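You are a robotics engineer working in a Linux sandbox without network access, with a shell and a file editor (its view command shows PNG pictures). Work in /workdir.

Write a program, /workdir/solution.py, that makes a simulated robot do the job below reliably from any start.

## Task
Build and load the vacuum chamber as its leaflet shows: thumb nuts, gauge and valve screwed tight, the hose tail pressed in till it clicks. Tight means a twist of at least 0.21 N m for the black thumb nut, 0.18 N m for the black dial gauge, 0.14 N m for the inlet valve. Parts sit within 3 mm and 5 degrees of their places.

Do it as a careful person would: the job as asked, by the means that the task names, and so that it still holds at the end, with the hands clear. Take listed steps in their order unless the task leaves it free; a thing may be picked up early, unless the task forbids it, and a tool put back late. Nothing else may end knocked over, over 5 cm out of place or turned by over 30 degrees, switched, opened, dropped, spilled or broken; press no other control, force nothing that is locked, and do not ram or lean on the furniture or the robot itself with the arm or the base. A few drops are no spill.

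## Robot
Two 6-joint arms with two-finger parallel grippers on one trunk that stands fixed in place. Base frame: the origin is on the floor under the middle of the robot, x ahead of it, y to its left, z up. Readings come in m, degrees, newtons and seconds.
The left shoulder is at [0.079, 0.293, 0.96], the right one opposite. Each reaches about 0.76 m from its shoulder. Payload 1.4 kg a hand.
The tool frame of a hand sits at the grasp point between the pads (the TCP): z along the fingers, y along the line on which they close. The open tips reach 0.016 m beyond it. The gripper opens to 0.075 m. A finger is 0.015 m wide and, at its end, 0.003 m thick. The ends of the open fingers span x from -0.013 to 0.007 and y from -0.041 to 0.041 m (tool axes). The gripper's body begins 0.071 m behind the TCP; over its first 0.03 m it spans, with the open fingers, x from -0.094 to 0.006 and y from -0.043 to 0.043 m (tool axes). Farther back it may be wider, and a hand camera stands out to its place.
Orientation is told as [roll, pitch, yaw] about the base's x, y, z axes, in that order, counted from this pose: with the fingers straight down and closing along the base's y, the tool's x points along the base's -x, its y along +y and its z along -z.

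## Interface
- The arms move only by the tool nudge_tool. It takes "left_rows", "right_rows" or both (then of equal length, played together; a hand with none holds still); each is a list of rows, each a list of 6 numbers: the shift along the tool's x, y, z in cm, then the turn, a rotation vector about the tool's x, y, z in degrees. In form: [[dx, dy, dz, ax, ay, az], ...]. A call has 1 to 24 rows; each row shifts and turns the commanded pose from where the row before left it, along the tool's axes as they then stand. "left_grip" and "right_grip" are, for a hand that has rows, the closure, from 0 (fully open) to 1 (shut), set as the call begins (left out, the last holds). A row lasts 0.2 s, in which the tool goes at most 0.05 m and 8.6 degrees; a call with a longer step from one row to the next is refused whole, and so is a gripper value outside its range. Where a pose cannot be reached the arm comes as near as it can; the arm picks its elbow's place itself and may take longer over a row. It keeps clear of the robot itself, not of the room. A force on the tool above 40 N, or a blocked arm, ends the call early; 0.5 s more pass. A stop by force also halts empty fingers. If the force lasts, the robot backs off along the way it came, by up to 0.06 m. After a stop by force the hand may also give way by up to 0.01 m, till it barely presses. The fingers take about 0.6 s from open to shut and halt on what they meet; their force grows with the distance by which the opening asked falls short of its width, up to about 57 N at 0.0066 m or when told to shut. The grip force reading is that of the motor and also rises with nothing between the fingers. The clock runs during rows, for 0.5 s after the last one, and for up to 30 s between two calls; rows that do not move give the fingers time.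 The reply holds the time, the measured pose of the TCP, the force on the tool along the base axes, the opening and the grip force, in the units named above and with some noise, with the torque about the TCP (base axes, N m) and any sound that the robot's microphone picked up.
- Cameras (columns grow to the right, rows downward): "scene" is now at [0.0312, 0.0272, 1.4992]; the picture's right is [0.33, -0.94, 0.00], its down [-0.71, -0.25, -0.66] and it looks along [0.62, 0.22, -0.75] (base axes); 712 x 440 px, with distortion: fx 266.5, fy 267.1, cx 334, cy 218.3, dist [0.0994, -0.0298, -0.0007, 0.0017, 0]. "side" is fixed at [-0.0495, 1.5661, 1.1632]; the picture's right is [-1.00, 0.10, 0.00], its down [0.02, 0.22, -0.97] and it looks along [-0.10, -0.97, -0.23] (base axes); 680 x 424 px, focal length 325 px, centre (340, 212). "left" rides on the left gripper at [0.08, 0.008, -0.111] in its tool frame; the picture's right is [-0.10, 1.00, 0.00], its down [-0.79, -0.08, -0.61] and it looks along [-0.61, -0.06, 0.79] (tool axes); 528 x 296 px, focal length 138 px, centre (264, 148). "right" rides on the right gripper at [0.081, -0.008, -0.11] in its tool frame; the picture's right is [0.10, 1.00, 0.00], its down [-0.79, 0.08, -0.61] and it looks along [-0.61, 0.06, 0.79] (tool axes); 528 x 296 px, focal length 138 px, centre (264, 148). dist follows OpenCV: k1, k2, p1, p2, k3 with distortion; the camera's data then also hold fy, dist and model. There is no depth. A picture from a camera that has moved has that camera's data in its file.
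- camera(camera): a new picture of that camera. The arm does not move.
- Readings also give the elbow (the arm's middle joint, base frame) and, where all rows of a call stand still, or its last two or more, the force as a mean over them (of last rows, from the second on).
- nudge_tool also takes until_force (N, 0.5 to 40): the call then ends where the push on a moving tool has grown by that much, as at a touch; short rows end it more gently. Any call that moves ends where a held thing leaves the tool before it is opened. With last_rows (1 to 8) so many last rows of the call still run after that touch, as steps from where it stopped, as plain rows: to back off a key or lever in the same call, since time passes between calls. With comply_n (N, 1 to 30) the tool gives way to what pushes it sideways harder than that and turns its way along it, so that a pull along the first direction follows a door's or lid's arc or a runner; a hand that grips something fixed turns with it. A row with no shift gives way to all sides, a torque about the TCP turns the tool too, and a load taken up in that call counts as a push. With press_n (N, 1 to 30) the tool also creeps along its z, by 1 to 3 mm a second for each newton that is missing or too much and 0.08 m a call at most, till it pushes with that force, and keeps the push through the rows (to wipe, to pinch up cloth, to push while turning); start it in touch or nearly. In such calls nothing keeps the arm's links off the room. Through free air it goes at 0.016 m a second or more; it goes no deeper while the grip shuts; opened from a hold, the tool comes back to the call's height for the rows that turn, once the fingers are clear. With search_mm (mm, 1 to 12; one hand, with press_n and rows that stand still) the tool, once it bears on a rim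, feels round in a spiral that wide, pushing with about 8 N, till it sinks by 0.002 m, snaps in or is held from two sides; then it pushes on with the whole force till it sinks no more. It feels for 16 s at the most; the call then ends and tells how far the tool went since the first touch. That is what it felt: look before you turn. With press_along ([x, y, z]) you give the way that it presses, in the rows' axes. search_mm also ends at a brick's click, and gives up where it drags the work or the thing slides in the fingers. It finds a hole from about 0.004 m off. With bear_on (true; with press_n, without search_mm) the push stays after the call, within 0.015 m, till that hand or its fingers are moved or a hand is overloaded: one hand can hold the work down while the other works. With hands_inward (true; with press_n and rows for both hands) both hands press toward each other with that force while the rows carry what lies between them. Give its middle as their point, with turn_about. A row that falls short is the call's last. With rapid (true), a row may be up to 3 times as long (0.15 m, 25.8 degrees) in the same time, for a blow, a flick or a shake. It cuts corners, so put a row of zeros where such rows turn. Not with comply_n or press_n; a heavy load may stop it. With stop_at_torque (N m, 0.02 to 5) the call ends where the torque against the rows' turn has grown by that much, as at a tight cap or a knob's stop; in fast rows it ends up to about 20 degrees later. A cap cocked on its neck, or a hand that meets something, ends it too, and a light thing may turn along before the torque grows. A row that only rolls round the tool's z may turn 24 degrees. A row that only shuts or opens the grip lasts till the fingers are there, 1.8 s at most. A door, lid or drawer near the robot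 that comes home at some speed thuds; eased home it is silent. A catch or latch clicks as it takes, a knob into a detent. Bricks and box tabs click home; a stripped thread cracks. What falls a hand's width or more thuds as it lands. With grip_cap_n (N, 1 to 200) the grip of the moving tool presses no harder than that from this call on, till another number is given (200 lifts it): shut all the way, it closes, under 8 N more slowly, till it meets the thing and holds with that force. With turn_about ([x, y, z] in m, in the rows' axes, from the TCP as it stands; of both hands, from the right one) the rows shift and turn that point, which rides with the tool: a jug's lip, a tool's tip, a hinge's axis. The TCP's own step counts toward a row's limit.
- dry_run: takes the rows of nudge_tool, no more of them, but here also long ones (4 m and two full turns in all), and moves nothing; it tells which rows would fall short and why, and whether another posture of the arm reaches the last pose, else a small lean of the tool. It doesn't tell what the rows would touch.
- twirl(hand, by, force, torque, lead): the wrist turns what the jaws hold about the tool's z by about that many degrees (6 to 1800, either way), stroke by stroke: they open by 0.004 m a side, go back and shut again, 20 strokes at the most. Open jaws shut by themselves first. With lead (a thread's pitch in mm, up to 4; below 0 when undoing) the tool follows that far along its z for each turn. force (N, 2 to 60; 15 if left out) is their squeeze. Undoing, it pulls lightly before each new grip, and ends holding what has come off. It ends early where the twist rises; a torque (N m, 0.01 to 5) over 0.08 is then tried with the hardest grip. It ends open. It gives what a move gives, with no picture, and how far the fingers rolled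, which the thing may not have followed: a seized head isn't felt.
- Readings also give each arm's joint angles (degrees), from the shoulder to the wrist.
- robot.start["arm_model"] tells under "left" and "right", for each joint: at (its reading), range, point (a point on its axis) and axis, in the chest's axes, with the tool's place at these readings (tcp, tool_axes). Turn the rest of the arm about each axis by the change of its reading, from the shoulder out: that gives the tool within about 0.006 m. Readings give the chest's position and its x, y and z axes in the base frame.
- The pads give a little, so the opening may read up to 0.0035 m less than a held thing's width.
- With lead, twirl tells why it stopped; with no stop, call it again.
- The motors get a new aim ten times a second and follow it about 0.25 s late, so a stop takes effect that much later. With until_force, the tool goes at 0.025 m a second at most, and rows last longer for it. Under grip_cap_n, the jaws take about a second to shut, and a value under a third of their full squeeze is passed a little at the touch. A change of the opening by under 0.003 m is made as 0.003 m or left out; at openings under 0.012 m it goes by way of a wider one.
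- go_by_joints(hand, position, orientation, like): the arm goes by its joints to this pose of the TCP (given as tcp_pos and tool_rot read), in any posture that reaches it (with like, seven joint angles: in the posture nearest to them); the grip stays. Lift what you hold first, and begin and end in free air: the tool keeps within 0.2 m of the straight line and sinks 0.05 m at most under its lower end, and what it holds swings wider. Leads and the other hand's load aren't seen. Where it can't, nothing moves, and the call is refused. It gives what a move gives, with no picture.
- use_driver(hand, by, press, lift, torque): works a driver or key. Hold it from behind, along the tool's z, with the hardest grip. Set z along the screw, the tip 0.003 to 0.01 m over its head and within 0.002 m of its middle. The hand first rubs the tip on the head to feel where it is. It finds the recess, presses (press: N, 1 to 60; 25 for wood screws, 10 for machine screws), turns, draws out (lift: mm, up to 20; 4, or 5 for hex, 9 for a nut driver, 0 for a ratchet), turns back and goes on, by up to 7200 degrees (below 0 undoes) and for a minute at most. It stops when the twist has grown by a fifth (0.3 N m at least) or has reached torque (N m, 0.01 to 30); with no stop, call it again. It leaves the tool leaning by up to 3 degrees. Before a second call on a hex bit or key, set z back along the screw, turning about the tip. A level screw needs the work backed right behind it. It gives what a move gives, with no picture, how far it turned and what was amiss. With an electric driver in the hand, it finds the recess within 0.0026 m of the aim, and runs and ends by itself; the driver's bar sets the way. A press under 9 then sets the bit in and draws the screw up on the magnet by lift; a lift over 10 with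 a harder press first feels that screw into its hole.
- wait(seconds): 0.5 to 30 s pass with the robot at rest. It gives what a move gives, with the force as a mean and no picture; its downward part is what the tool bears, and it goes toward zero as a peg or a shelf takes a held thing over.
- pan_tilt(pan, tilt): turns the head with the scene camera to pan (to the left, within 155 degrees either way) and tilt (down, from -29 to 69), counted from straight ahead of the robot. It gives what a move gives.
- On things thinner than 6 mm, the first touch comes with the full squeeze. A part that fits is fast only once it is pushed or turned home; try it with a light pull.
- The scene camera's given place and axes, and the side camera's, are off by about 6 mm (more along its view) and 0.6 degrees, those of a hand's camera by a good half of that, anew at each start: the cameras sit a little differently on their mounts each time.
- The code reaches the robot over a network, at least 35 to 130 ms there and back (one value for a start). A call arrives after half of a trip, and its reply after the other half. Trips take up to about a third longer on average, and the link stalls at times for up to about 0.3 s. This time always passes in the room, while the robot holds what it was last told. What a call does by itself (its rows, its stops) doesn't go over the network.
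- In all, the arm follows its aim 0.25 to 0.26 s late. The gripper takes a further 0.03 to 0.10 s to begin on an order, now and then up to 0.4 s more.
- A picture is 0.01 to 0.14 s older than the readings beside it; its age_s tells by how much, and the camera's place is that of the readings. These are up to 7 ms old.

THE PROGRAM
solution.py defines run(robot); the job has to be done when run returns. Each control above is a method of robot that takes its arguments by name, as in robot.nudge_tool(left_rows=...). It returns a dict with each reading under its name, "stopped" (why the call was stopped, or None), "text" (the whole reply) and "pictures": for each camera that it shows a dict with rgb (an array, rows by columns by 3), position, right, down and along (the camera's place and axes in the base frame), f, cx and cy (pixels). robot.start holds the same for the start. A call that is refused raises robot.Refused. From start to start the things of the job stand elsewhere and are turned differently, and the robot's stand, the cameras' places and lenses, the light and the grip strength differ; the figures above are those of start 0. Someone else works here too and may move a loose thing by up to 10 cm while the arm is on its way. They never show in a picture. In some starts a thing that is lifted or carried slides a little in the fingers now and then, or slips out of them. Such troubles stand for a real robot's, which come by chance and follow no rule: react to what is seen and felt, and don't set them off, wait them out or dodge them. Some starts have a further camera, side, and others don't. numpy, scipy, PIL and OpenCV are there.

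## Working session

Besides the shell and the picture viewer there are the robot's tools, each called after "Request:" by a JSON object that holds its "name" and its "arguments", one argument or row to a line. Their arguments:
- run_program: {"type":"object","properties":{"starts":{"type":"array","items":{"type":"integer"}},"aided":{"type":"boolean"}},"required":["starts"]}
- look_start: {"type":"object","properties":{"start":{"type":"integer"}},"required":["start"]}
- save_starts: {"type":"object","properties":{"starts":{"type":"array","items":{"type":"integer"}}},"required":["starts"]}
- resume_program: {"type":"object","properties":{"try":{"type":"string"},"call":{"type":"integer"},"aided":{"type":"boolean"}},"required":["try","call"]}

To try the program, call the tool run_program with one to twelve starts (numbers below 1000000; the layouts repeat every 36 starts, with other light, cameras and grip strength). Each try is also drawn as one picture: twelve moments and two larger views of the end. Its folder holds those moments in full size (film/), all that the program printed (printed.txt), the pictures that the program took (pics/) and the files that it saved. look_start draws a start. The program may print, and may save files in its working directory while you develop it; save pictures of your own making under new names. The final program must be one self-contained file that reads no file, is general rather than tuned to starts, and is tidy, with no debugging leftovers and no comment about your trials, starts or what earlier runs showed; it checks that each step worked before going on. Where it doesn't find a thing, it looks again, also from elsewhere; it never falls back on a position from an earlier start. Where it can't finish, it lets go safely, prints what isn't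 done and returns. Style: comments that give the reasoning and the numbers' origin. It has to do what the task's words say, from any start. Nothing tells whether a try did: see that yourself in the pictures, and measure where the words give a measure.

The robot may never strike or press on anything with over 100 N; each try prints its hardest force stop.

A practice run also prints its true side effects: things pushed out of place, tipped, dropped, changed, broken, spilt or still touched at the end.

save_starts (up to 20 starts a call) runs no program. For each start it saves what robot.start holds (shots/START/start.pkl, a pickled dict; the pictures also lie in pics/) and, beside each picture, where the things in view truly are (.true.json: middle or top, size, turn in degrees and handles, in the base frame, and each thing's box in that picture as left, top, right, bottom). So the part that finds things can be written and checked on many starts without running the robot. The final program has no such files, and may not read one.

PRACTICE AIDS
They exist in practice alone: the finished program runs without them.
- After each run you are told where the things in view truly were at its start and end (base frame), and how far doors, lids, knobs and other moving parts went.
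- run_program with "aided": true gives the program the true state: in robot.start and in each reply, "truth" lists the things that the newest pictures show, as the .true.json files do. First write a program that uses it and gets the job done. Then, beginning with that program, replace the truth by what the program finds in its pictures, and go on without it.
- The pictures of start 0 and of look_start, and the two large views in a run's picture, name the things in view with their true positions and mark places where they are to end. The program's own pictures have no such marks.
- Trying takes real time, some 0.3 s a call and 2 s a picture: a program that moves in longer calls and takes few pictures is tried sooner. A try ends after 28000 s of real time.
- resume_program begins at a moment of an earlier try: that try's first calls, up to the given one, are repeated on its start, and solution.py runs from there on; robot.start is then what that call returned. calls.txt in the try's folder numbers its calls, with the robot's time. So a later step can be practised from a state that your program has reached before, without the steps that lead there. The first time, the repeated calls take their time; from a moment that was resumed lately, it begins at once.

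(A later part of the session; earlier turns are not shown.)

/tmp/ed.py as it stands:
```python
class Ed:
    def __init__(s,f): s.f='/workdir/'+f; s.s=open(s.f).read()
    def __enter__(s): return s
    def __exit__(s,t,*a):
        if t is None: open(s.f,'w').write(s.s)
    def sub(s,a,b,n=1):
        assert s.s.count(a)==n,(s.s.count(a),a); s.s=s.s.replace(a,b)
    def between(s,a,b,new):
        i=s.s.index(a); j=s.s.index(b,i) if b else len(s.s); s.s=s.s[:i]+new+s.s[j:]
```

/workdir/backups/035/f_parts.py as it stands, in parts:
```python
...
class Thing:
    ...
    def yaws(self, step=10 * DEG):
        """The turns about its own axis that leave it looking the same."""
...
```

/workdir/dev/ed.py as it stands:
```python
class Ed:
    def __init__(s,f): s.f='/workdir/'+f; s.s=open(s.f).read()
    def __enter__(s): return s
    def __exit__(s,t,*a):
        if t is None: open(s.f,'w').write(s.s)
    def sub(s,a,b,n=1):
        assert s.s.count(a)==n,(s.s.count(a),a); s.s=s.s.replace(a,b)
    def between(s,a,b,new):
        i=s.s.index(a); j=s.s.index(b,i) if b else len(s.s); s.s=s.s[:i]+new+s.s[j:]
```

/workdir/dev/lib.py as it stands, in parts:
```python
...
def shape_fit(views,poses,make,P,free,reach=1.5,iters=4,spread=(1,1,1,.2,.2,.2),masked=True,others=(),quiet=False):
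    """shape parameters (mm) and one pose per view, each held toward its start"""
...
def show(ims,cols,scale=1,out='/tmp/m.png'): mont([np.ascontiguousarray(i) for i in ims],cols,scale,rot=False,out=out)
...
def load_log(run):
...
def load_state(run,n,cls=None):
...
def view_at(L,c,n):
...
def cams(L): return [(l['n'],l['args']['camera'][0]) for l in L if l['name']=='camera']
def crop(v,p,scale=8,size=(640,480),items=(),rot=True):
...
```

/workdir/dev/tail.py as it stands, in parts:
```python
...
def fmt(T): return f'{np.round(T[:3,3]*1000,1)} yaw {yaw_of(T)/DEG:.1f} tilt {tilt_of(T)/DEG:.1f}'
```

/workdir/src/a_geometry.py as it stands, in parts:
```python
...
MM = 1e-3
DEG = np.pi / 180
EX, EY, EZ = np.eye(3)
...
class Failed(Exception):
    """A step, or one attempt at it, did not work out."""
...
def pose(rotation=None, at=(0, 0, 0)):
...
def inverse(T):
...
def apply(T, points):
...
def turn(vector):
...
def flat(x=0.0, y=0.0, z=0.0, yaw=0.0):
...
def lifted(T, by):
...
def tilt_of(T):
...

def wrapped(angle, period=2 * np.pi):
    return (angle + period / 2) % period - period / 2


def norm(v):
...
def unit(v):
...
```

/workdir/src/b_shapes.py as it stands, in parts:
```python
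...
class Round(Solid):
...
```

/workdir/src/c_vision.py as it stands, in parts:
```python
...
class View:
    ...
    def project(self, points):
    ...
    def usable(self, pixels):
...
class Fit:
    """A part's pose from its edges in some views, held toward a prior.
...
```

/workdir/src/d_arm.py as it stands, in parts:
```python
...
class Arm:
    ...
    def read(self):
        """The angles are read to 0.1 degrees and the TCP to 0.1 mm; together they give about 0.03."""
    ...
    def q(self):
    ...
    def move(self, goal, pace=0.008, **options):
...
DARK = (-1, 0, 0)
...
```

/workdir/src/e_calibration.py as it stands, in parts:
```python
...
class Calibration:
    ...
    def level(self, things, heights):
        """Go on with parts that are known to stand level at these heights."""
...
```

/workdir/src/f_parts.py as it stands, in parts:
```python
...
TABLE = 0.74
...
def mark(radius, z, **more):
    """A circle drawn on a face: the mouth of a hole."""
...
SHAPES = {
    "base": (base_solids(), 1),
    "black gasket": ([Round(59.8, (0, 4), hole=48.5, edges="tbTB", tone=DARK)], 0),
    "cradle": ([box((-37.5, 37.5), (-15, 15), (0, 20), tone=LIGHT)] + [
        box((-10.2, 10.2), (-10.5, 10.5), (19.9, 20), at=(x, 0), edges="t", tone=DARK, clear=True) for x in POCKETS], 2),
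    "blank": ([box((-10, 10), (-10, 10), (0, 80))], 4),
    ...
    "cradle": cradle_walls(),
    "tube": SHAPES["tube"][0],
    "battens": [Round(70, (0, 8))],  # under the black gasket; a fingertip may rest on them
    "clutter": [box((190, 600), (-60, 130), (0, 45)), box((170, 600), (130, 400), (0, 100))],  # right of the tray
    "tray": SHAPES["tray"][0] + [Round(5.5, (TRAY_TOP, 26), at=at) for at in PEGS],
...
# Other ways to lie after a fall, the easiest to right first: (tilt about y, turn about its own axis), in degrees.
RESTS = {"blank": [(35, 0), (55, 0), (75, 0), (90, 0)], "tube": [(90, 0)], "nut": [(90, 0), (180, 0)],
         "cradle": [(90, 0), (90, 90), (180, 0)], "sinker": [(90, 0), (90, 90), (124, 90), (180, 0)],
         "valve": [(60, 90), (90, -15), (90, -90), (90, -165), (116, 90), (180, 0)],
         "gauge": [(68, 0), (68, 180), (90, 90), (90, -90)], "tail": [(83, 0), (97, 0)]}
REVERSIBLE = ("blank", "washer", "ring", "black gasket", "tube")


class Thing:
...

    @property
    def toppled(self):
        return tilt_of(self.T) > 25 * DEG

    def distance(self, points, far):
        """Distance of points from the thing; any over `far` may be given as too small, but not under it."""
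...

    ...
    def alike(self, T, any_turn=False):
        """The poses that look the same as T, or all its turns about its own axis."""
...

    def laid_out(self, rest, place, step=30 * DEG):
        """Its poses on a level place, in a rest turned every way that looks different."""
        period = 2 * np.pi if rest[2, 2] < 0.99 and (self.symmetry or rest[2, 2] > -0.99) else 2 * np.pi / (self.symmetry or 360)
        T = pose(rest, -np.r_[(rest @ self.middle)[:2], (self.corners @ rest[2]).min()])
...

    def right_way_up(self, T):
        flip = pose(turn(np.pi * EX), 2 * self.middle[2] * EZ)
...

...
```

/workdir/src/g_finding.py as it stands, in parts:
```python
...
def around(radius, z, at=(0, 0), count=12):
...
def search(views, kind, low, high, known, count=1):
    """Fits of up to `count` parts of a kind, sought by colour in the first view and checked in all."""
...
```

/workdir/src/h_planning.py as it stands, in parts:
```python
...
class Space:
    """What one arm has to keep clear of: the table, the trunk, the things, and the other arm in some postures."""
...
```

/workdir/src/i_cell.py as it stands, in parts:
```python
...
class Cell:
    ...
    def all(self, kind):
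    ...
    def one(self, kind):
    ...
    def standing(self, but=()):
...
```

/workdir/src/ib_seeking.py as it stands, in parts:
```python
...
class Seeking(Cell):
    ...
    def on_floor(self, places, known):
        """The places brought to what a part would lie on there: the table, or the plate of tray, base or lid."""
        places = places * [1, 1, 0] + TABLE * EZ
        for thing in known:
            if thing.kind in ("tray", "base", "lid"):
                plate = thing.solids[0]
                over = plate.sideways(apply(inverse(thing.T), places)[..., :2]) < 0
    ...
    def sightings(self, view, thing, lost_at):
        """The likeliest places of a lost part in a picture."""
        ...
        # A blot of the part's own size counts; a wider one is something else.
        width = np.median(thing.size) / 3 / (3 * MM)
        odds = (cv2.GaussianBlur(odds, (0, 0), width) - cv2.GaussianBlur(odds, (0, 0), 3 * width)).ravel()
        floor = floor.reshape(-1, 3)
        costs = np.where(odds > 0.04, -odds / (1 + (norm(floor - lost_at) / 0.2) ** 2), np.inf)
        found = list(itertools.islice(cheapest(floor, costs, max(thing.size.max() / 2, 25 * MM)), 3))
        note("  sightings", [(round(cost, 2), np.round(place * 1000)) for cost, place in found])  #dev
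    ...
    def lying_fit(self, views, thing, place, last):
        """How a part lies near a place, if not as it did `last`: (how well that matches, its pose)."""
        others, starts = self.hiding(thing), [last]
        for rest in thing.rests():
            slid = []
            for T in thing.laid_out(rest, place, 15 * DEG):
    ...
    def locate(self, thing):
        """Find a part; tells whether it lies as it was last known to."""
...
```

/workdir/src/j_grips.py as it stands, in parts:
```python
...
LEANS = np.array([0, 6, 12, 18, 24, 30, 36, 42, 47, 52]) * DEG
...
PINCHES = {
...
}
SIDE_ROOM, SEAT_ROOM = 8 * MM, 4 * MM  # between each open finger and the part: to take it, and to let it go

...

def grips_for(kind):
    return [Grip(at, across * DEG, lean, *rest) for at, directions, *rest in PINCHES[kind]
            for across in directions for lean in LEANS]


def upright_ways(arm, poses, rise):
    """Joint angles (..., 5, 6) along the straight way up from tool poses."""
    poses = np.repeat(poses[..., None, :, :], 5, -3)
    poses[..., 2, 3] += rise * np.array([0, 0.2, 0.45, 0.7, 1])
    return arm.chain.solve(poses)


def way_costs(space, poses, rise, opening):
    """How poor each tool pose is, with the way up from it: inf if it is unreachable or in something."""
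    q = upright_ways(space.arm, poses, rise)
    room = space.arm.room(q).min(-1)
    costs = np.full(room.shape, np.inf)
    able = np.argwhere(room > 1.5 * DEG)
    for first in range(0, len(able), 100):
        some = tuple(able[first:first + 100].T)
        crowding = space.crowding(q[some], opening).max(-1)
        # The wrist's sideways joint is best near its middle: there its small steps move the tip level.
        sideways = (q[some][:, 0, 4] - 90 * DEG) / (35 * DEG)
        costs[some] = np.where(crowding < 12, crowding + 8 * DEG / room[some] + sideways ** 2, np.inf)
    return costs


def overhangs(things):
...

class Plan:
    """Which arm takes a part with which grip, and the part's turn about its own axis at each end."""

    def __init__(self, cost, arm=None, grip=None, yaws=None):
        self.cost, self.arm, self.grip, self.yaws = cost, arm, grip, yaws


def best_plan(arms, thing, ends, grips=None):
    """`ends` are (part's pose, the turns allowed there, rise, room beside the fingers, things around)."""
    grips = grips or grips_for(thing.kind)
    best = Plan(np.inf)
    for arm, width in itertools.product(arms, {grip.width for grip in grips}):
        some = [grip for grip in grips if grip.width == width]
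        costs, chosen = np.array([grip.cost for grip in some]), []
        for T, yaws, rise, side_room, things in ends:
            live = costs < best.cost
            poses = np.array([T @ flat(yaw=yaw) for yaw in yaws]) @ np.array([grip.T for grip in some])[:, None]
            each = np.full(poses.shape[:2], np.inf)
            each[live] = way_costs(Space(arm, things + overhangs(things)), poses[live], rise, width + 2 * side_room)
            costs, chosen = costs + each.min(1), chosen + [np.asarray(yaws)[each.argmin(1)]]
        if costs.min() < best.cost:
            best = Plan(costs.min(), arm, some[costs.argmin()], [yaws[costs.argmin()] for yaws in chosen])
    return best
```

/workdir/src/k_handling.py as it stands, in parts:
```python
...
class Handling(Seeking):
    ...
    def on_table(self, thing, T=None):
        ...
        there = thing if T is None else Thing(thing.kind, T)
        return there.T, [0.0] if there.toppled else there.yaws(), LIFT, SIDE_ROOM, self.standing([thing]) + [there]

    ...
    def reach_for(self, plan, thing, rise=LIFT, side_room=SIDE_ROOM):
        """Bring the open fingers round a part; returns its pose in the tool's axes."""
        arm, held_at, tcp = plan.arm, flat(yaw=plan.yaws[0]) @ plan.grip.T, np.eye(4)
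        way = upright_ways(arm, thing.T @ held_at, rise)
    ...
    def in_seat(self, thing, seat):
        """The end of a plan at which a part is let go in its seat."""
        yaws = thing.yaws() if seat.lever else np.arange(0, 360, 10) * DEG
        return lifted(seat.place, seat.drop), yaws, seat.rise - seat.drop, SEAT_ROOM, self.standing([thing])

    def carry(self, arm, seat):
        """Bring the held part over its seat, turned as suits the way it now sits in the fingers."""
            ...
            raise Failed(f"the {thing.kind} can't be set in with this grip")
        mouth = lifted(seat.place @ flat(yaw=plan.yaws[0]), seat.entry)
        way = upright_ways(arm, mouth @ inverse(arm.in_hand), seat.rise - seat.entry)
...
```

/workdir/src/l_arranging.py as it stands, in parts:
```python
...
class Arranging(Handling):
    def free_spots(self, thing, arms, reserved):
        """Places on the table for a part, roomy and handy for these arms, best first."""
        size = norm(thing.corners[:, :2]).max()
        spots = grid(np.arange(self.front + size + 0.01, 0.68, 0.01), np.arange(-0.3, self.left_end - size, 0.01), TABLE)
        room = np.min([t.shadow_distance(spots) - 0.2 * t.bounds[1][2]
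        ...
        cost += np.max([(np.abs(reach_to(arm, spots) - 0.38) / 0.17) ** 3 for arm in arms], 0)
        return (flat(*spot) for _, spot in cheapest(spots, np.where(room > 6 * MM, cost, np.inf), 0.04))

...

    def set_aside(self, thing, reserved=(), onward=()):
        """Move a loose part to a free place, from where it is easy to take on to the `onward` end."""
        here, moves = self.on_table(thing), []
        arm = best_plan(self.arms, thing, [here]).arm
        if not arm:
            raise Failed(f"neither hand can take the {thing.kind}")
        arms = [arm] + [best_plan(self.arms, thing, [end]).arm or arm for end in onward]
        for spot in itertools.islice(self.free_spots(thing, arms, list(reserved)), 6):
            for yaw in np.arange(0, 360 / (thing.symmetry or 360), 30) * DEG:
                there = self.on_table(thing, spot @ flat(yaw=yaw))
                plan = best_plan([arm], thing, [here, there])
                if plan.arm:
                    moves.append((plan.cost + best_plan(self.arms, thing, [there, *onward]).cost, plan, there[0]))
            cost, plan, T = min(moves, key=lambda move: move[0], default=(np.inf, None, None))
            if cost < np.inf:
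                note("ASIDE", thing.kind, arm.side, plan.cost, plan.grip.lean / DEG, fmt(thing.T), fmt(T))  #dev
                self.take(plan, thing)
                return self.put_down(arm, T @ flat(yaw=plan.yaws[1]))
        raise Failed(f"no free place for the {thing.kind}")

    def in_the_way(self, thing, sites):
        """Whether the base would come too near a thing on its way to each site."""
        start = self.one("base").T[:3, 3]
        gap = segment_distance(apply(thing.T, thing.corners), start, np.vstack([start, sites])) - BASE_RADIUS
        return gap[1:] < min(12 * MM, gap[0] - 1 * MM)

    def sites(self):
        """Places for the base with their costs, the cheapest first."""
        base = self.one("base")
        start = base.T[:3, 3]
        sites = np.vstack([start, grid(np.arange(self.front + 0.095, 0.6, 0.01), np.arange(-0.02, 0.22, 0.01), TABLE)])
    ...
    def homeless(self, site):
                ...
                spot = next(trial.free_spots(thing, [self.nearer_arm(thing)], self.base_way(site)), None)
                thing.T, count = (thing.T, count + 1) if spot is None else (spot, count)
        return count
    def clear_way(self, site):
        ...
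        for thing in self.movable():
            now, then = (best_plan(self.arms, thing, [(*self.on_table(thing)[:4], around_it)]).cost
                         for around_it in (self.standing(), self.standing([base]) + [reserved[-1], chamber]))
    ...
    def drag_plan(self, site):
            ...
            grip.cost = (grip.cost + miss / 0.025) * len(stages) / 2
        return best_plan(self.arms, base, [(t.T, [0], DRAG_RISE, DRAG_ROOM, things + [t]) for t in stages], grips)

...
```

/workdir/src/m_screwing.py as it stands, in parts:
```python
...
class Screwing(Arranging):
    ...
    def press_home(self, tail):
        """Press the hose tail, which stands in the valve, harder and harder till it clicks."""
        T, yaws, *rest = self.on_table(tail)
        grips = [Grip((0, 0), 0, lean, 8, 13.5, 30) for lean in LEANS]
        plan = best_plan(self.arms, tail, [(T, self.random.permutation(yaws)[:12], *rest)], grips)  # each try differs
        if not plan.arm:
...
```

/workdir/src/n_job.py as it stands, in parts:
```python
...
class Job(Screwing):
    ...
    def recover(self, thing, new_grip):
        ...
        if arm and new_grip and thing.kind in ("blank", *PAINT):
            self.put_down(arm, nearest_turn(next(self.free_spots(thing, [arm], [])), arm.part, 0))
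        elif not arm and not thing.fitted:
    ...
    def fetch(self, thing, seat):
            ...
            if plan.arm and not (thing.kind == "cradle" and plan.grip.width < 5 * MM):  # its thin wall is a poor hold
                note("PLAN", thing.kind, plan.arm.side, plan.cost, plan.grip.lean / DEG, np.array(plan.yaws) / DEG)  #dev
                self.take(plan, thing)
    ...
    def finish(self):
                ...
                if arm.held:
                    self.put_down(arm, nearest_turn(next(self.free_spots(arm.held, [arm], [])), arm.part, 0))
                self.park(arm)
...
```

```bash
cd /workdir && cat > /tmp/e.py <<'E'
exec(open('dev/ed.py').read())
with Ed('src/f_parts.py') as e:
    e.sub('''RESTS = {"blank": [(35, 0), (55, 0), (75, 0), (90, 0)], "tube"''','''RESTS = {"blank": [(90, 0)], "tube"''')
    e.sub('''"tail": [(83, 0), (97, 0)]}''','''"tail": [(90, 0), (97, 0)]}''')
    e.sub('''    "tube": SHAPES["tube"][0],
''','''    "tube": SHAPES["tube"][0],
    "lid": [solid for solid in SHAPES["lid"][0] if not solid.clear] + [Round(20, (-12, 0))],
''')
    e.between('''        period = 2 * np.pi if''','''    def right_way_up''','''        repeats = 1 if abs(rest[2, 2]) < 0.99 else self.symmetry or 360
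        T = pose(rest, -np.r_[(rest @ self.middle)[:2], (self.corners @ rest[2]).min()])
        return [flat(*place, yaw) @ T for yaw in np.arange(0, 2 * np.pi / repeats - 1e-6, step)]

''')
    e.sub('''"black gasket", "tube")
''','''"black gasket", "tube")
STEMMED = ("valve", "gauge", "tail")  # these can't stand on the table
''')
with Ed('src/ib_seeking.py') as e:
    e.sub('''("tray", "base", "lid"):
                plate = thing.solids[0]''','''("tray", "base", "lid", "battens"):
                plate = thing.body[0]''')
    e.sub('''the table, or the plate of tray, base or lid.''','''the table, or a wide, flat thing.''')
    e.sub('''        for rest in thing.rests():
''','''        for rest in thing.rests() + [turn(tilt * DEG * EY) for tilt in (25, 50, 72) if thing.kind == "blank"]:
''')
with Ed('src/j_grips.py') as e:
    e.sub('''SIDE_ROOM, SEAT_ROOM =''','''# Further pinches for a part that has toppled: (middle, line of closing, width)
GIRTHS = {"blank": [((0, 0, z), EX, 20) for z in (12, 40)], "gauge": [((0, 0, 42), EX, 52)],
          "cradle": [((x, 0, 10), EZ, 20) for x in (12, 32)], "sinker": [((25, 0, 6), EZ, 12), ((28, 0, 6), EY, 30)],
          "nut": [((0, 0, 7.7), EZ, 15.4)], "valve": [((0, 0, 15.9), EZ, 55.7)], "tail": [((0, 0, 10.5), EZ, 45)]}
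SIDE_ROOM, SEAT_ROOM =''')
    e.between('def grips_for','def upright_ways','''def grips_for(kind):
    return [Grip(at, across * DEG, lean, *rest) for at, directions, *rest in PINCHES[kind]
            for across in directions for lean in LEANS]


def toppled_grips(thing, T):
    """Grips on a part that lies at T, along those of its pinches that are about level.

    Taken with the hand leaned far back, it comes upright as the hand leans forward.
    """
    pinches = [(np.r_[at, (tip + top) / 2], turn(across * DEG * EZ)[:, 0], width, cost)
               for at, directions, width, tip, top, cost in PINCHES[thing.kind] for across in directions if across < 180]
    grips, seen = [], set()
    for U, (at, line, width, cost), way in itertools.product(
            thing.alike(T), pinches + [(*girth, 2) for girth in GIRTHS.get(thing.kind, [])], (1, -1)):
        line, side = way * U[:3, :3] @ line, unit(np.cross(EZ, way * U[:3, :3] @ line))
        frame = pose(np.column_stack([line, side, np.cross(line, side)]), apply(U, np.array(at) * MM))
        if abs(line[2]) < (0.2 if thing.symmetry else 0.1) and frame.round(3).tobytes() not in seen:
            seen.add(frame.round(3).tobytes())
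            for lean, depth in itertools.product([*-LEANS[1:8], *LEANS], (3, 7)):
                grip = Grip((0, 0), 0, lean, width, -depth, depth, cost + 2 / depth + 3 * abs(line[2]))
                grip.T, grip.rough = inverse(T) @ frame @ grip.T, True
                grips.append(grip)
    return grips


''')
    e.sub('''        crowding = space.crowding(q[some], opening).max(-1)
''','''        # Leaned farther than it ever has to for reach, the hand is hard to steer.
        lean = np.arctan2(-poses[some][:, 2, 0], -poses[some][:, 2, 2])
        crowding = space.crowding(q[some], opening).max(-1) + (np.maximum(lean - LEANS[-1], 0) / (8 * DEG)) ** 2
''')
    e.between('class Plan:',None,'''class Plan:
    """Which arm takes a part with which grip, and the part's pose at each end."""

    def __init__(self, cost, arm=None, grip=None, poses=None):
        self.cost, self.arm, self.grip, self.poses = cost, arm, grip, poses


def best_plan(arms, thing, ends, grips=None):
    """`ends` are (the poses that the part may have there, rise, room beside the fingers, things around)."""
    first, best = ends[0][0][0], Plan(np.inf)
    grips = grips or (toppled_grips(thing, first) if toppled(first) else grips_for(thing.kind))
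    for arm, width in itertools.product(arms, {grip.width for grip in grips}):
        some = [grip for grip in grips if grip.width == width]
        costs, chosen = np.array([grip.cost for grip in some]), []
        for poses, rise, side_room, things in ends:
            live, tools = costs < best.cost, np.array(poses) @ np.array([grip.T for grip in some])[:, None]
            each = np.full(tools.shape[:2], np.inf)
            each[live] = way_costs(Space(arm, things + overhangs(things)), tools[live], rise, width + 2 * side_room)
            costs, chosen = costs + each.min(1), chosen + [np.array(poses)[each.argmin(1)]]
        if costs.min() < best.cost:
            best = Plan(costs.min(), arm, some[costs.argmin()], [poses[costs.argmin()] for poses in chosen])
    return best
''')
with Ed('src/f_parts.py') as e:
    e.between('''    @property
    def toppled''','''    def distance(''','')
with Ed('src/a_geometry.py') as e:
    e.sub('''def wrapped(''','''def toppled(T):
    return tilt_of(T) > 25 * DEG


def wrapped(''')
with Ed('src/k_handling.py') as e:
    e.sub('''        return there.T, [0.0] if there.toppled else there.yaws(), LIFT,''','''        return [there.T] if toppled(there.T) else thing.alike(there.T), LIFT,''')
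    e.sub('''flat(yaw=plan.yaws[0]) @ plan.grip.T, np.eye(4)''','''inverse(thing.T) @ plan.poses[0] @ plan.grip.T, np.eye(4)''')
    e.between('''        yaws = thing.yaws() if seat.lever''','''    def carry''','''        poses = thing.alike(lifted(seat.place, seat.drop), any_turn=not seat.lever)
        return poses, seat.rise - seat.drop, SEAT_ROOM, self.standing([thing])

''')
    e.sub('''lifted(seat.place @ flat(yaw=plan.yaws[0]), seat.entry)''','''lifted(plan.poses[0], seat.entry - seat.drop)''')
with Ed('src/l_arranging.py') as e:
    e.sub('''        size = norm(thing.corners[:, :2]).max()
''','''        size = norm(thing.size) / 2 + 15 * MM if toppled(thing.T) else norm(thing.corners[:, :2]).max()
''')
    e.between('    def set_aside','    def in_the_way','''    def set_aside(self, thing, reserved=(), onward=()):
        """Move a loose part to a free place, from where it is easy to take on to the `onward` end.

        A toppled part is righted on the way; failing that, it is laid so that it can be righted next.
        """
        here, moves, rests = self.on_table(thing), [], thing.rests()
        arm = best_plan(self.arms, thing, [here]).arm
        if not arm:
            raise Failed(f"neither hand can take the {thing.kind}")
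        arms = [arm] + [best_plan(self.arms, thing, [end]).arm or arm for end in onward]
        own = int(np.argmax([max(rest[2] @ T[2, :3] for T in thing.alike(thing.T)) for rest in rests]))
        rests = rests[own if thing.kind in STEMMED else 0:own + 1]
        for spot in itertools.islice(self.free_spots(thing, arms, list(reserved)), 8):
            for rank, rest in enumerate(rests):
                better = [T for other in rests[:rank] for T in thing.laid_out(other, spot, every=True)]
                ends = [(better, LIFT, SIDE_ROOM, self.standing([thing]))] if better else onward
                for T in thing.laid_out(rest, spot):
                    there = self.on_table(thing, T)
                    plan = best_plan([arm], thing, [here, there])
                    if plan.arm:
                        moves.append((plan.cost + best_plan(self.arms, thing, [there, *ends]).cost + 10 * rank, plan))
            cost, plan = min(moves, key=lambda move: move[0], default=(np.inf, None))
            if cost < np.inf:
                note("ASIDE", thing.kind, arm.side, plan.cost, cost, plan.grip.lean / DEG, fmt(thing.T), fmt(plan.poses[1]))  #dev
                self.take(plan, thing)
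                self.put_down(arm, plan.poses[1])
                return self.locate(thing) if plan.grip.rough else None  # it may have settled otherwise
        raise Failed(f"no free place for the {thing.kind}")

''')
    e.sub('''        return (flat(*spot) for _, spot in''','''        return (spot for _, spot in''')
    e.sub('''(thing.T, count + 1) if spot is None else (spot, count)''','''(thing.T, count + 1) if spot is None else (flat(*spot), count)''')
    e.sub('''self.on_table(thing)[:4]''','''self.on_table(thing)[:3]''')
    e.sub('''[(t.T, [0], DRAG_RISE''','''[([t.T], DRAG_RISE''')
with Ed('src/f_parts.py') as e:
    e.sub('''place, step=30 * DEG):
        """Its poses on a level place, in a rest turned every way that looks different."""
        repeats = 1 if abs''','''place, step=30 * DEG, every=False):
        """Its poses on a level place, in a rest turned `every` way, or each way that looks different."""
        repeats = 1 if every or abs''')
with Ed('src/m_screwing.py') as e:
    e.sub('''        T, yaws, *rest = self.on_table(tail)''','''        poses, *rest = self.on_table(tail)''')
    e.sub('''[(T, self.random.permutation(yaws)[:12], *rest)]''','''[(self.random.permutation(poses)[:12], *rest)]''')
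with Ed('src/n_job.py') as e:
    e.sub(''', np.array(plan.yaws) / DEG)  #dev''',''', plan.grip.width * 1000)  #dev''')
    e.sub('''            self.put_down(arm, nearest_turn(next(self.free_spots(thing, [arm], [])), arm.part, 0))''','''            self.lay_by(arm)''')
    e.sub('''self.put_down(arm, nearest_turn(next(self.free_spots(arm.held, [arm], [])), arm.part, 0))''','''self.lay_by(arm)''')
with Ed('src/l_arranging.py') as e:
    e.sub('''    def set_aside(''','''    def lay_by(self, arm):
        """Put the held part down wherever this grip allows."""
        thing = arm.held
        for spot, rest in itertools.product(itertools.islice(self.free_spots(thing, [arm], []), 8), thing.rests()):
            end = thing.laid_out(rest, spot, every=True), LIFT, SIDE_ROOM, self.standing()
            plan = best_plan([arm], thing, [end], [arm.grasp])
            if plan.arm:
                return self.put_down(arm, plan.poses[0])
        raise Failed(f"no free place for the {thing.kind}")

    def set_aside(''')
E
python /tmp/e.py; grep -n "yaws" src/*.py | cut -c1-150; cat dev/dry.py
cat > dev/seek1.py <<'E'
"""head-picture sightings on the drop data of run 033"""
exec(open('/workdir/dev/lib.py').read())
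import re
def note(*a): pass
for s in (1,4,6,9,14,16):
    run=f'033_start{s}'; L=load_log(run); N=open(f'/workdir/runs/{run}/notes.txt').read()
    c0=load_state(run,34); first=[view_at(L,c0,4)]
    for n,kind in re.findall(r'(\d+) CHECKPOINT dropped ([a-z ]+) wall',N):
        n=int(n); c=load_state(run,n); c.first_views=first
        m=re.search(r'DROP '+kind+r' \[([^\]]*)\]',N)
        if not m: continue
        at=np.array(m.group(1).split(),float)*MM
        k=[k for k,x in cams(L) if x=='s' and k>n][0]; v=view_at(L,c,k); t=c.one(kind)
        F=c.sightings(v,t,at*[1,1,0]+TABLE*EZ+[.05,.05,0])
        print(s,kind,[np.round((p-at)[:2]*1000) for p in F])
E
python dev/seek1.py
```

```text
src/g_finding.py:103:    yaws = np.arange(0, 2 * np.pi / symmetry, 1.5 * step / size) if symmetry and kind != "base" else [0.0]
src/g_finding.py:104:    scores = np.array([paint_score(view, paint, places, yaw) for yaw in yaws])
src/g_finding.py:108:        found.append((flat(*places[k], yaws[scores[:, k].argmax()]), best[k]))
src/m_screwing.py:120:        yaws = np.arange(-24, 25, 8) * DEG if thread.faces else [0]
src/m_screwing.py:121:        fit = max((self.fit([view], thing, (0.5, 0.5, 2, 0.5, 0.5, 5), thing.T @ flat(yaw=yaw)) for yaw in yaws),
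exec(open('/workdir/dev/fake.py').read())
import time
class Dry(Job):
    out=None
    def persist(s,t,a):
        try: a()
        except Failed as e: s.out.append(f'!!{e}')
    def take(s,plan,t): s.cur=t; s.out.append(f'{t.kind[:3]}{plan.arm.side[0].upper()}{plan.cost:.0f}')
    def put_down(s,arm,T): s.cur.T=T; s.out[-1]='aside-'+s.out[-1]
    def reach_for(s,plan,t,*a): s.out.append(f'drag {plan.arm.side[0]} lean{plan.grip.lean/DEG:.0f} c{plan.cost/3:.1f}')
    def close_on(s,*a): pass
    def pull(s,arm,t,way): t.T=shifted(t.T,way); s.out.append(f'{np.round(t.T[:2,3],2)}')
    def find_again(s,*a): pass
    def measure_base(s): pass
    def install(s,t):
        seat=s.seat_for(t.kind)
        s.persist(t,lambda:s.fetch(t,seat))
        t.T=seat.place; t.fitted=True; t.on_tray=False
        if t.kind in THREADS: k=s.best_crank(t); s.out[-1]+=f'({k.arm.side[0]}{k.span/DEG:.0f})'
for n in ('rest','grip','rise'): setattr(Arm,n,lambda *a,**k:None)
def note(*a): pass
def checkpoint(*a): pass
ims=[]
for s in map(int,sys.argv[2:]):
    c=load_state('fake',s,Dry); c.out=[]; t0=time.time()
    for n in c.all('nut'):
        if c.one('tray').shadow_distance(n.T[:3,3])<.005: n.T=next(c.free_spots(n,c.arms[:1],[]))
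    c.persist(None,c.bring_base_near); ims.append(plan_view(c,str(s)))
    for kind in ORDER:
        t=next(t for t in c.all(kind) if not t.fitted); c.persist(t,lambda:c.install(t))
    print(s,' '.join(c.out),f'{time.time()-t0:.0f}s',flush=True)
show(ims,4,out=sys.argv[1])
1 valve [array([  86., -159.]), array([  77., -132.]), array([  77., -186.])]
1 gauge [array([  5., -81.]), array([ 23., -45.]), array([  -4., -120.])]
1 blank [array([ 16., -12.]), array([133.,  45.]), array([106., -42.])]
1 washer [array([-0.,  1.])]
1 ring [array([-3.,  3.])]
1 nut [array([ 0., -2.])]
1 cradle [array([24., -5.]), array([-9., 16.]), array([-102., -149.])]
1 sinker [array([16., -3.]), array([-23.,  -3.])]
1 red gasket [array([27.,  8.]), array([-33.,   2.]), array([  0., -49.])]
1 lid [array([13., -4.]), array([ 88., -16.]), array([-41.,  50.])]
1 tube [array([-14.,  23.]), array([34., 56.]), array([-62.,  -4.])]
4 valve [array([-32.,  26.]), array([-56.,  41.])]
4 gauge [array([35., 64.])]
4 blank [array([ 9., 21.]), array([ 45., 108.]), array([ 57., -15.])]
4 washer [array([3., 2.]), array([78.,  5.]), array([60., 23.])]
4 ring [array([ 1., -1.])]
4 nut [array([2., 1.]), array([   8., -104.])]
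4 cradle [array([ 13., -13.]), array([-17.,  11.])]
4 sinker [array([13.,  3.]), array([-26.,  -3.]), array([-26.,  66.])]
4 red gasket [array([ 4., 50.]), array([-14.,  -7.]), array([46.,  5.])]
4 lid [array([-20.,   1.]), array([ 55., -11.]), array([-83., -41.])]
4 tube [array([18., 94.]), array([ 66., 121.]), array([-33.,  73.])]
6 valve [array([-15., -12.])]
6 gauge [array([105.,  92.]), array([-66., -91.])]
6 blank [array([47., -1.]), array([5., 5.]), array([ 29., -67.])]
6 washer [array([-7.,  0.])]
6 ring [array([-16.,   2.])]
6 nut [array([ 0., -2.]), array([ 84., 190.])]
6 cradle [array([-2., 44.]), array([-11.,   5.])]
6 sinker [array([  2., -17.]), array([11., 22.]), array([116.,  19.])]
6 lid [array([33.,  5.]), array([ 75., -58.])]
6 tube [array([ 2., 43.]), array([53., 64.]), array([-52.,  31.])]
9 valve [array([-27.,  19.]), array([-51.,  34.]), array([ 51., 172.])]
9 gauge [array([-37., -15.]), array([-157.,  -12.]), array([-67.,  12.])]
9 blank [array([ 42., -29.]), array([45., 13.]), array([-6.,  1.])]
9 washer [array([0., 0.])]
9 ring [array([-9., -5.])]
9 nut [array([10., 37.]), array([100., 202.]), array([ 82., 226.])]
9 cradle [array([ 6., -6.])]
9 sinker [array([ 1., 16.]), array([ -5., -23.])]
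9 red gasket [array([12., 63.]), array([-6.,  6.]), array([-48.,  63.])]
9 lid [array([3., 3.]), array([-69., -21.])]
9 tube [array([40., 40.]), array([94., 52.]), array([-14.,  28.])]
14 valve [array([124.,  70.]), array([124.,  40.])]
14 gauge [array([32., 28.]), array([ 5., -2.])]
14 blank [array([4., 2.]), array([ 34., -25.]), array([130.,  32.])]
14 washer [array([1., 1.])]
14 ring [array([-0.,  1.]), array([-45.,  10.])]
14 nut [array([1., 1.])]
14 cradle [array([ 12., -13.]), array([-12.,  17.])]
14 sinker [array([11., -4.]), array([-28.,   2.]), array([107., 119.])]
14 red gasket [array([-6., 63.]), array([-3.,  3.]), array([-57.,  30.])]
14 lid [array([11., 13.]), array([-61.,  37.])]
14 tube [array([-70., -22.]), array([-112.,  -58.]), array([-160.,  -85.])]
16 valve [array([-36.,  16.]), array([-51.,  40.])]
16 gauge [array([22., -3.])]
16 blank [array([ 25., -20.]), array([ 91., -38.]), array([  91., -137.])]
16 washer [array([ 5., -3.]), array([125.,  54.]), array([ 185., -138.])]
16 ring [array([ 1., -1.])]
16 nut [array([ 0., -3.])]
16 cradle [array([15., -7.]), array([-15.,  17.])]
16 sinker [array([-19.,  -2.]), array([ 17., -17.])]
16 red gasket [array([  4., -33.]), array([-2., 33.]), array([-2., 93.])]
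16 lid [array([-29.,  -1.]), array([46., 11.]), array([ 19., -61.])]
16 tube [array([20., 35.]), array([-19.,  -4.]), array([-1., 86.])]
```

```bash
cd /workdir && cat > /tmp/e.py <<'E'
exec(open('dev/ed.py').read())
with Ed('src/ib_seeking.py') as e:
    e.sub("width = np.median(thing.size) / 3 / (3 * MM)","width = thing.size.max() / 2.5 / (3 * MM)")
    e.sub("odds > 0.04","odds > 0.03")
    e.sub("max(thing.size.max() / 2, 25 * MM)","0.6 * thing.size.max() + 12 * MM")
with Ed('dev/dry.py') as e:
    e.sub("n.T=next(c.free_spots(n,c.arms[:1],[]))","n.T=flat(*next(c.free_spots(n,c.arms[:1],[])))")
E
python /tmp/e.py
cat > dev/seek2.py <<'E'
"""lying_fit on the drop data of run 033"""
exec(open('/workdir/dev/lib.py').read())
import re,time
def note(*a): pass
ims=[]
for s in (1,4,6,9,14,16):
    run=f'033_start{s}'; L=load_log(run); N=open(f'/workdir/runs/{run}/notes.txt').read()
    c0=load_state(run,34); first=[view_at(L,c0,4)]
    for n,kind in re.findall(r'(\d+) CHECKPOINT dropped ([a-z ]+) wall',N):
        if kind not in sys.argv[1:]: continue
        n=int(n); c=load_state(run,n); c.first_views=first
        m=re.search(r'DROP '+kind+r' \[([^\]]*)\]',N)
        if not m: continue
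        at=np.array(m.group(1).split(),float)*MM
        k=[k for k,x in cams(L) if x=='s' and k>n][0]; v=view_at(L,c,k); t=c.one(kind)
        F=c.sightings(v,t,at*[1,1,0]+TABLE*EZ)
        if not F: print(s,kind,'none'); continue
        p=F[0]; V=[view_at(L,c,k) for k,x in cams(L) if x!='s' and k>n]
        V=[v for v in V if v.usable(v.project(p+around(t.size.max()/2,.01))).mean()>.7]
        V=sorted(V,key=lambda v:apply(inverse(v.T),p)[2]/max(unit(v.T[:3,3]-p)[2],.1))[:2]
        if not V: print(s,kind,'no view'); continue
        t.T=t.laid_out(np.eye(3),p)[0]; t0=time.time()
        match,T=c.lying_fit(V,t,p,lifted(t.T,.1))
        print(s,kind,np.round((p-at)[:2]*1000),[round(norm(v.T[:3,3]-p),2) for v in V],round(match,2),fmt(T),np.round((apply(T,t.middle)-p)*1000),f'{time.time()-t0:.0f}s')
        sc=int(np.clip(170/(t.size.max()*138/apply(inverse(V[0].T),p)[2]),2,8))
        im=crop(V[0],p,sc,(250,250),[(t.solids,T)]); cv2.putText(im,f'{s} {kind} {match:.2f} t{tilt_of(T)/DEG:.0f}',(3,14),0,.5,(255,255,255)); ims.append(im)
show(ims,6)
E
rm -f /tmp/m.png; python dev/seek2.py valve gauge blank washer ring nut
```

```text
1 valve [  83. -159.] [np.float64(0.16), np.float64(0.18)] 0.43 [ 401.1 -114.8  769.7] yaw -32.0 tilt 60.5 [22.  0. 14.] 24s
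1 gauge [  2. -81.] [np.float64(0.38), np.float64(0.51)] 1.08 [ 563.4 -320.3  750.7] yaw -31.9 tilt 89.3 [ 7.  7. 11.] 8s
1 blank [133.  -9.] [np.float64(0.35), np.float64(0.29)] 0.55 [ 401.2 -140.   767.3] yaw 84.3 tilt 90.4 [34.  8.  8.] 11s
1 washer [-0.  1.] [np.float64(0.2), np.float64(0.21)] 0.96 [393.9   1.  738.9] yaw -0.0 tilt 0.3 [ 2.  1. -0.] 0s
1 ring [-3.  3.] [np.float64(0.26), np.float64(0.33)] 0.92 [470.   -8.9 742.8] yaw -0.0 tilt 0.0 [ 0. -3.  4.] 0s
1 nut [ 0. -2.] [np.float64(0.26), np.float64(0.38)] 0.73 [234.   72.  741.4] yaw 0.0 tilt 0.4 [-2.  3.  9.] 2s
4 valve [-41.  29.] [np.float64(0.25), np.float64(0.28)] 1.16 [ 535.6 -282.4  749.2] yaw -143.2 tilt 59.3 [ 7.  3. 13.] 18s
4 gauge [32. 58.] [np.float64(0.14), np.float64(0.15)] 0.95 [332.7 -84.5 754.2] yaw 168.5 tilt 80.1 [ -2. -15.  19.] 19s
4 blank [132.  48.] [np.float64(0.33), np.float64(0.22)] 0.46 [ 453.6 -170.3  769.3] yaw 92.9 tilt 71.5 [32. -0. 23.] 10s
4 washer [0. 2.] [np.float64(0.22), np.float64(0.24)] 0.63 [285.7 -43.6 739.3] yaw -0.0 tilt 0.2 [ 1. -5.  0.] 0s
4 ring [-2. -1.] [np.float64(0.12), np.float64(0.13)] 1.0 [281.6  67.1 740.9] yaw -0.0 tilt 0.5 [-0. -2.  2.] 1s
4 nut [2. 1.] [np.float64(0.26), np.float64(0.19)] 0.93 [328.6  47.9 738.2] yaw 0.0 tilt 0.3 [-1. -3.  6.] 2s
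6 valve [-33. -15.] [np.float64(0.27), np.float64(0.32)] 1.17 [337.1  21.3 751.2] yaw -46.6 tilt 59.4 [10. -5. 15.] 17s
6 gauge [-66. -88.] [np.float64(0.27), np.float64(0.27)] 0.54 [309.9  15.1 750.2] yaw -39.3 tilt 67.6 [ 15. -13.  21.] 14s
6 blank [  17. -109.] [np.float64(0.31), np.float64(0.21)] 0.56 [ 460.5 -126.1  766.8] yaw -73.8 tilt 89.9 [21.  2.  9.] 10s
6 washer [-7.  0.] [np.float64(0.2), np.float64(0.19)] 0.92 [ 515.1 -111.1  742.2] yaw -0.0 tilt 0.3 [-1. -3.  3.] 1s
6 ring [-19.   2.] [np.float64(0.33), np.float64(0.3)] 0.85 [ 317.1 -258.8  740.6] yaw -0.0 tilt 0.1 [ 5. -1.  2.] 0s
6 nut [-3. -2.] [np.float64(0.25), np.float64(0.38)] 1.0 [401.1  -0.4 740.7] yaw -0.0 tilt 0.1 [-1. -0.  8.] 2s
9 valve [-36.  19.] [np.float64(0.22), np.float64(0.3)] 1.25 [ 514.8 -238.2  746.6] yaw -104.6 tilt 59.9 [ 4.  0. 10.] 19s
9 gauge [-40. -15.] [np.float64(0.21), np.float64(0.2)] 1.26 [403.7 354.2 750.8] yaw 81.5 tilt 89.9 [-8.  1. 11.] 15s
9 blank [-96.  34.] [np.float64(0.32), np.float64(0.21)] 0.59 [ 400.9 -269.4  771.1] yaw 99.0 tilt 71.4 [ 23. -16.  24.] 9s
9 washer [0. 0.] [np.float64(0.21), np.float64(0.22)] 0.97 [376.    1.2 741.8] yaw -0.0 tilt 0.5 [1. 1. 3.] 0s
9 ring [-9. -8.] [np.float64(0.27), np.float64(0.35)] 0.93 [ 436.  -114.9  739.7] yaw 0.0 tilt 0.0 [1. 2. 1.] 0s
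9 nut [10. 37.] [np.float64(0.34), np.float64(0.23)] 0.77 [297.4 186.8 742.7] yaw 0.0 tilt 0.3 [ 0. -2. 10.] 1s
14 valve [124.  61.] [np.float64(0.25), np.float64(0.2)] 0.43 [ 430.9 -104.1  787.2] yaw 104.8 tilt 115.4 [ 17. -11.  17.] 20s
14 gauge [23. 16.] [np.float64(0.25), np.float64(0.27)] 0.99 [503.2 473.  750.5] yaw 149.2 tilt 1.5 [-22. -14.  39.] 15s
14 blank [ 22. -10.] [np.float64(0.16), np.float64(0.34)] 0.79 [ 302.8 -229.3  741.1] yaw 0.9 tilt 0.2 [-18.  11.  41.] 16s
14 washer [1. 1.] [np.float64(0.15), np.float64(0.17)] 0.73 [289.8  48.8 740.1] yaw -0.0 tilt 0.2 [ 2. -2.  1.] 0s
14 ring [-0. -2.] [np.float64(0.23), np.float64(0.35)] 1.0 [331.6  40.  746.2] yaw -0.0 tilt 3.8 [-1.  1.  8.] 0s
14 nut [1. 1.] [np.float64(0.17), np.float64(0.18)] 0.69 [287.5 218.5 743.1] yaw -0.0 tilt 0.7 [-3. -4. 11.] 2s
16 valve [-42.  16.] [np.float64(0.18), np.float64(0.18)] 1.33 [ 496.4 -281.8  765.9] yaw -103.6 tilt 114.2 [-5.  6. 15.] 30s
16 gauge [16. -6.] [np.float64(0.21), np.float64(0.19)] 0.69 [391.5 -60.1 752.8] yaw 99.2 tilt 2.7 [-16.   5.  41.] 17s
16 blank [ 52. -29.] [np.float64(0.29), np.float64(0.36)] 0.68 [352.1   6.3 740.1] yaw 3.8 tilt 90.3 [13.  5. -0.] 10s
16 washer [ 5. -3.] [np.float64(0.33), np.float64(0.25)] 1.0 [ 285.  -140.2  749. ] yaw -0.0 tilt 3.3 [-3.  1. 10.] 0s
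16 ring [ 1. -1.] [np.float64(0.4), np.float64(0.3)] 1.0 [279.9 -59.  740.3] yaw 0.0 tilt 0.4 [-2.  1.  2.] 0s
16 nut [ 0. -3.] [np.float64(0.2), np.float64(0.34)] 1.0 [285.1 144.6 750.2] yaw 0.0 tilt 2.2 [-3. -2. 18.] 2s
```

View /tmp/m.png

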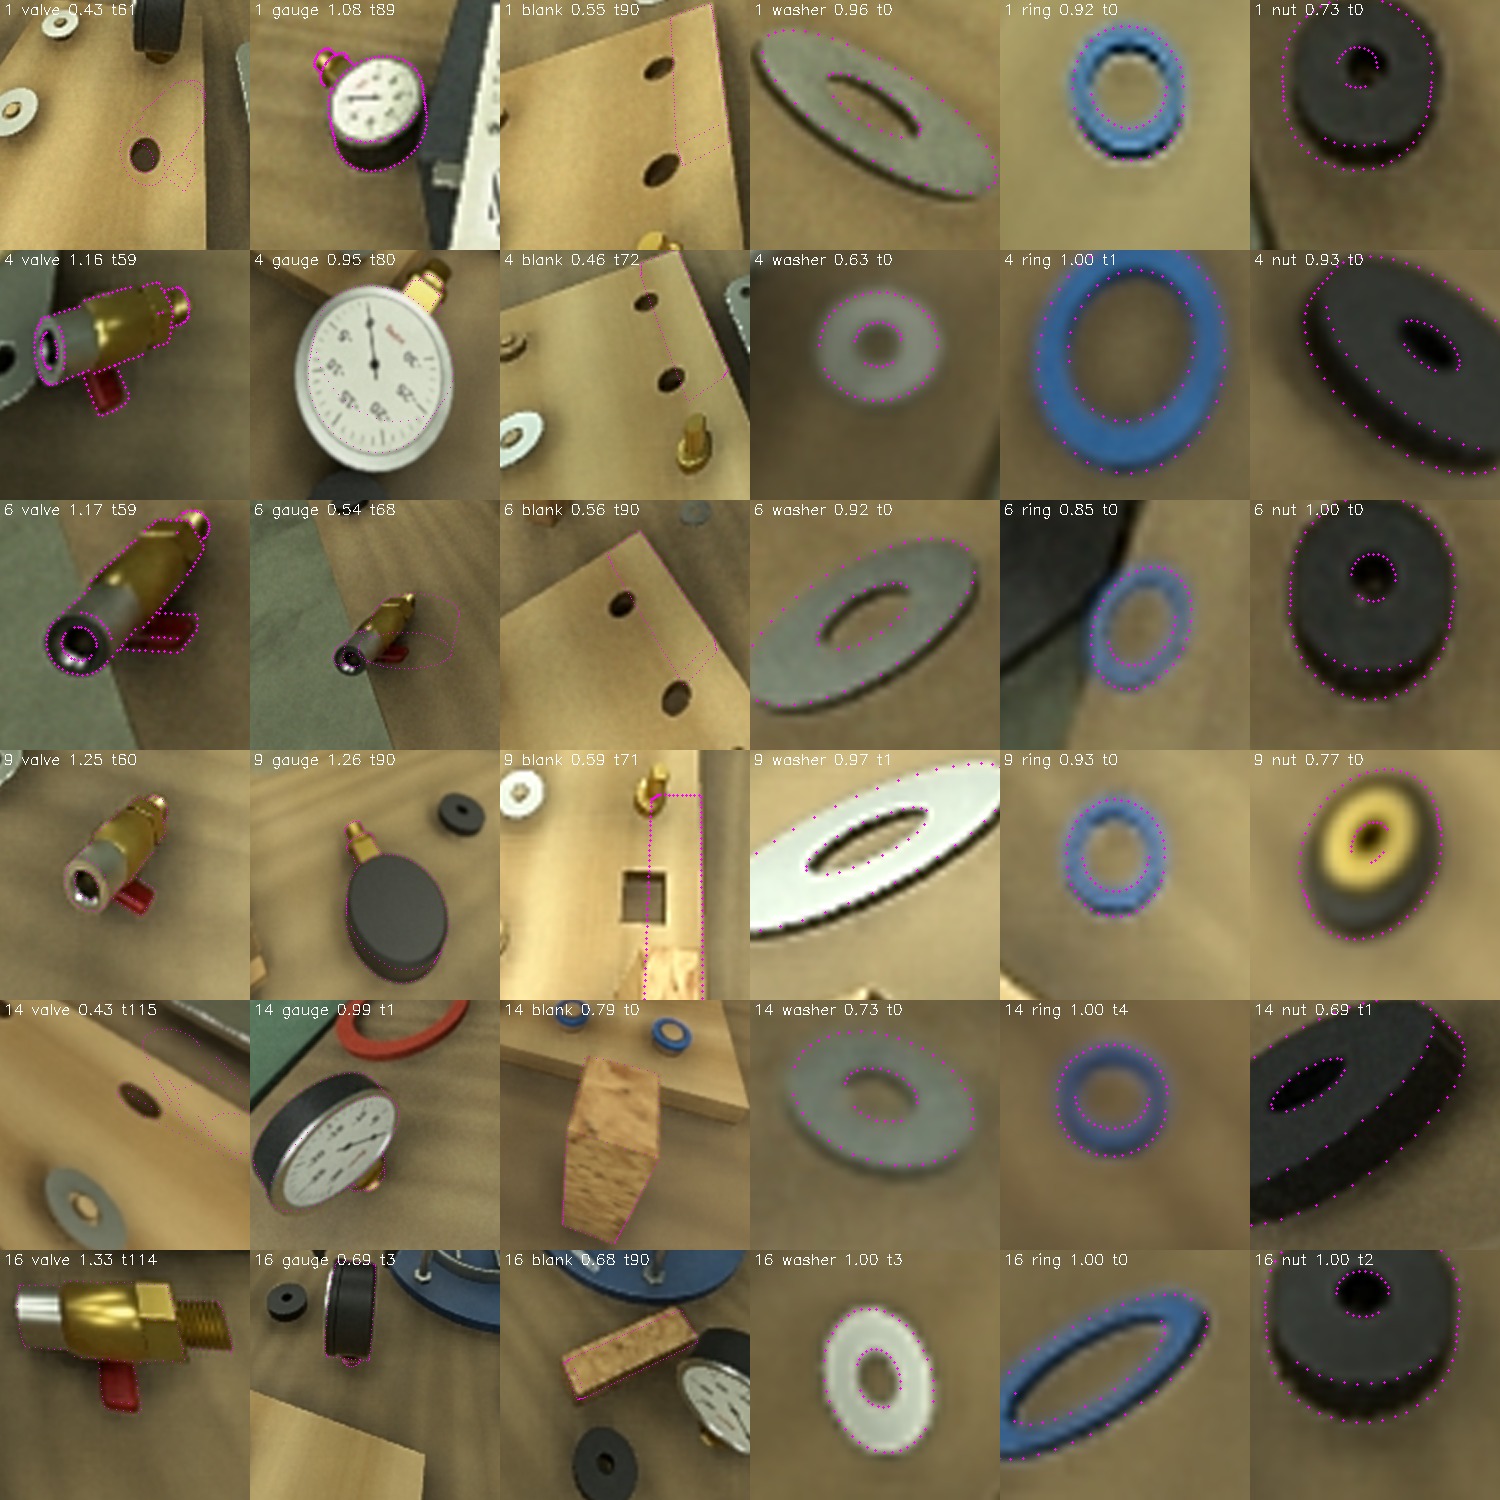

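```bash
cd /workdir && cat > /tmp/a.py <<'E'
exec(open('/workdir/dev/lib.py').read())
run='033_start9'; L=load_log(run); c=load_state(run,167); p=np.array([.2974,.1868,.74])
V=[view_at(L,c,k) for k,x in cams(L) if x!='s' and k>167]
V=[v for v in V if v.usable(v.project(p+around(.02,.01))).all()]
V=sorted(V,key=lambda v:apply(inverse(v.T),p)[2])[:4]
mk=lambda P:[Round(14.8,(5.9,15.4),tone=DARK),Round(P['r'],(0,5.9),edges='b'),mark(4,-.05,tone=DARK)]
T=pose(turn(np.pi*EX),p+.0154*EZ)
P={'r':9.5}; poses=[Fit([v],mk(P),T,(4,4,2,1,1,1)).T for v in V]
P,poses=shape_fit(V,poses,mk,P,['r'])
show([crop(v,p,8,(400,400),[(mk(P),T)]) for v,T in zip(V,poses)],4)
E
rm -f /tmp/m.png; python /tmp/a.py
```

```text
{'r': 9.15} rms 0.268
```

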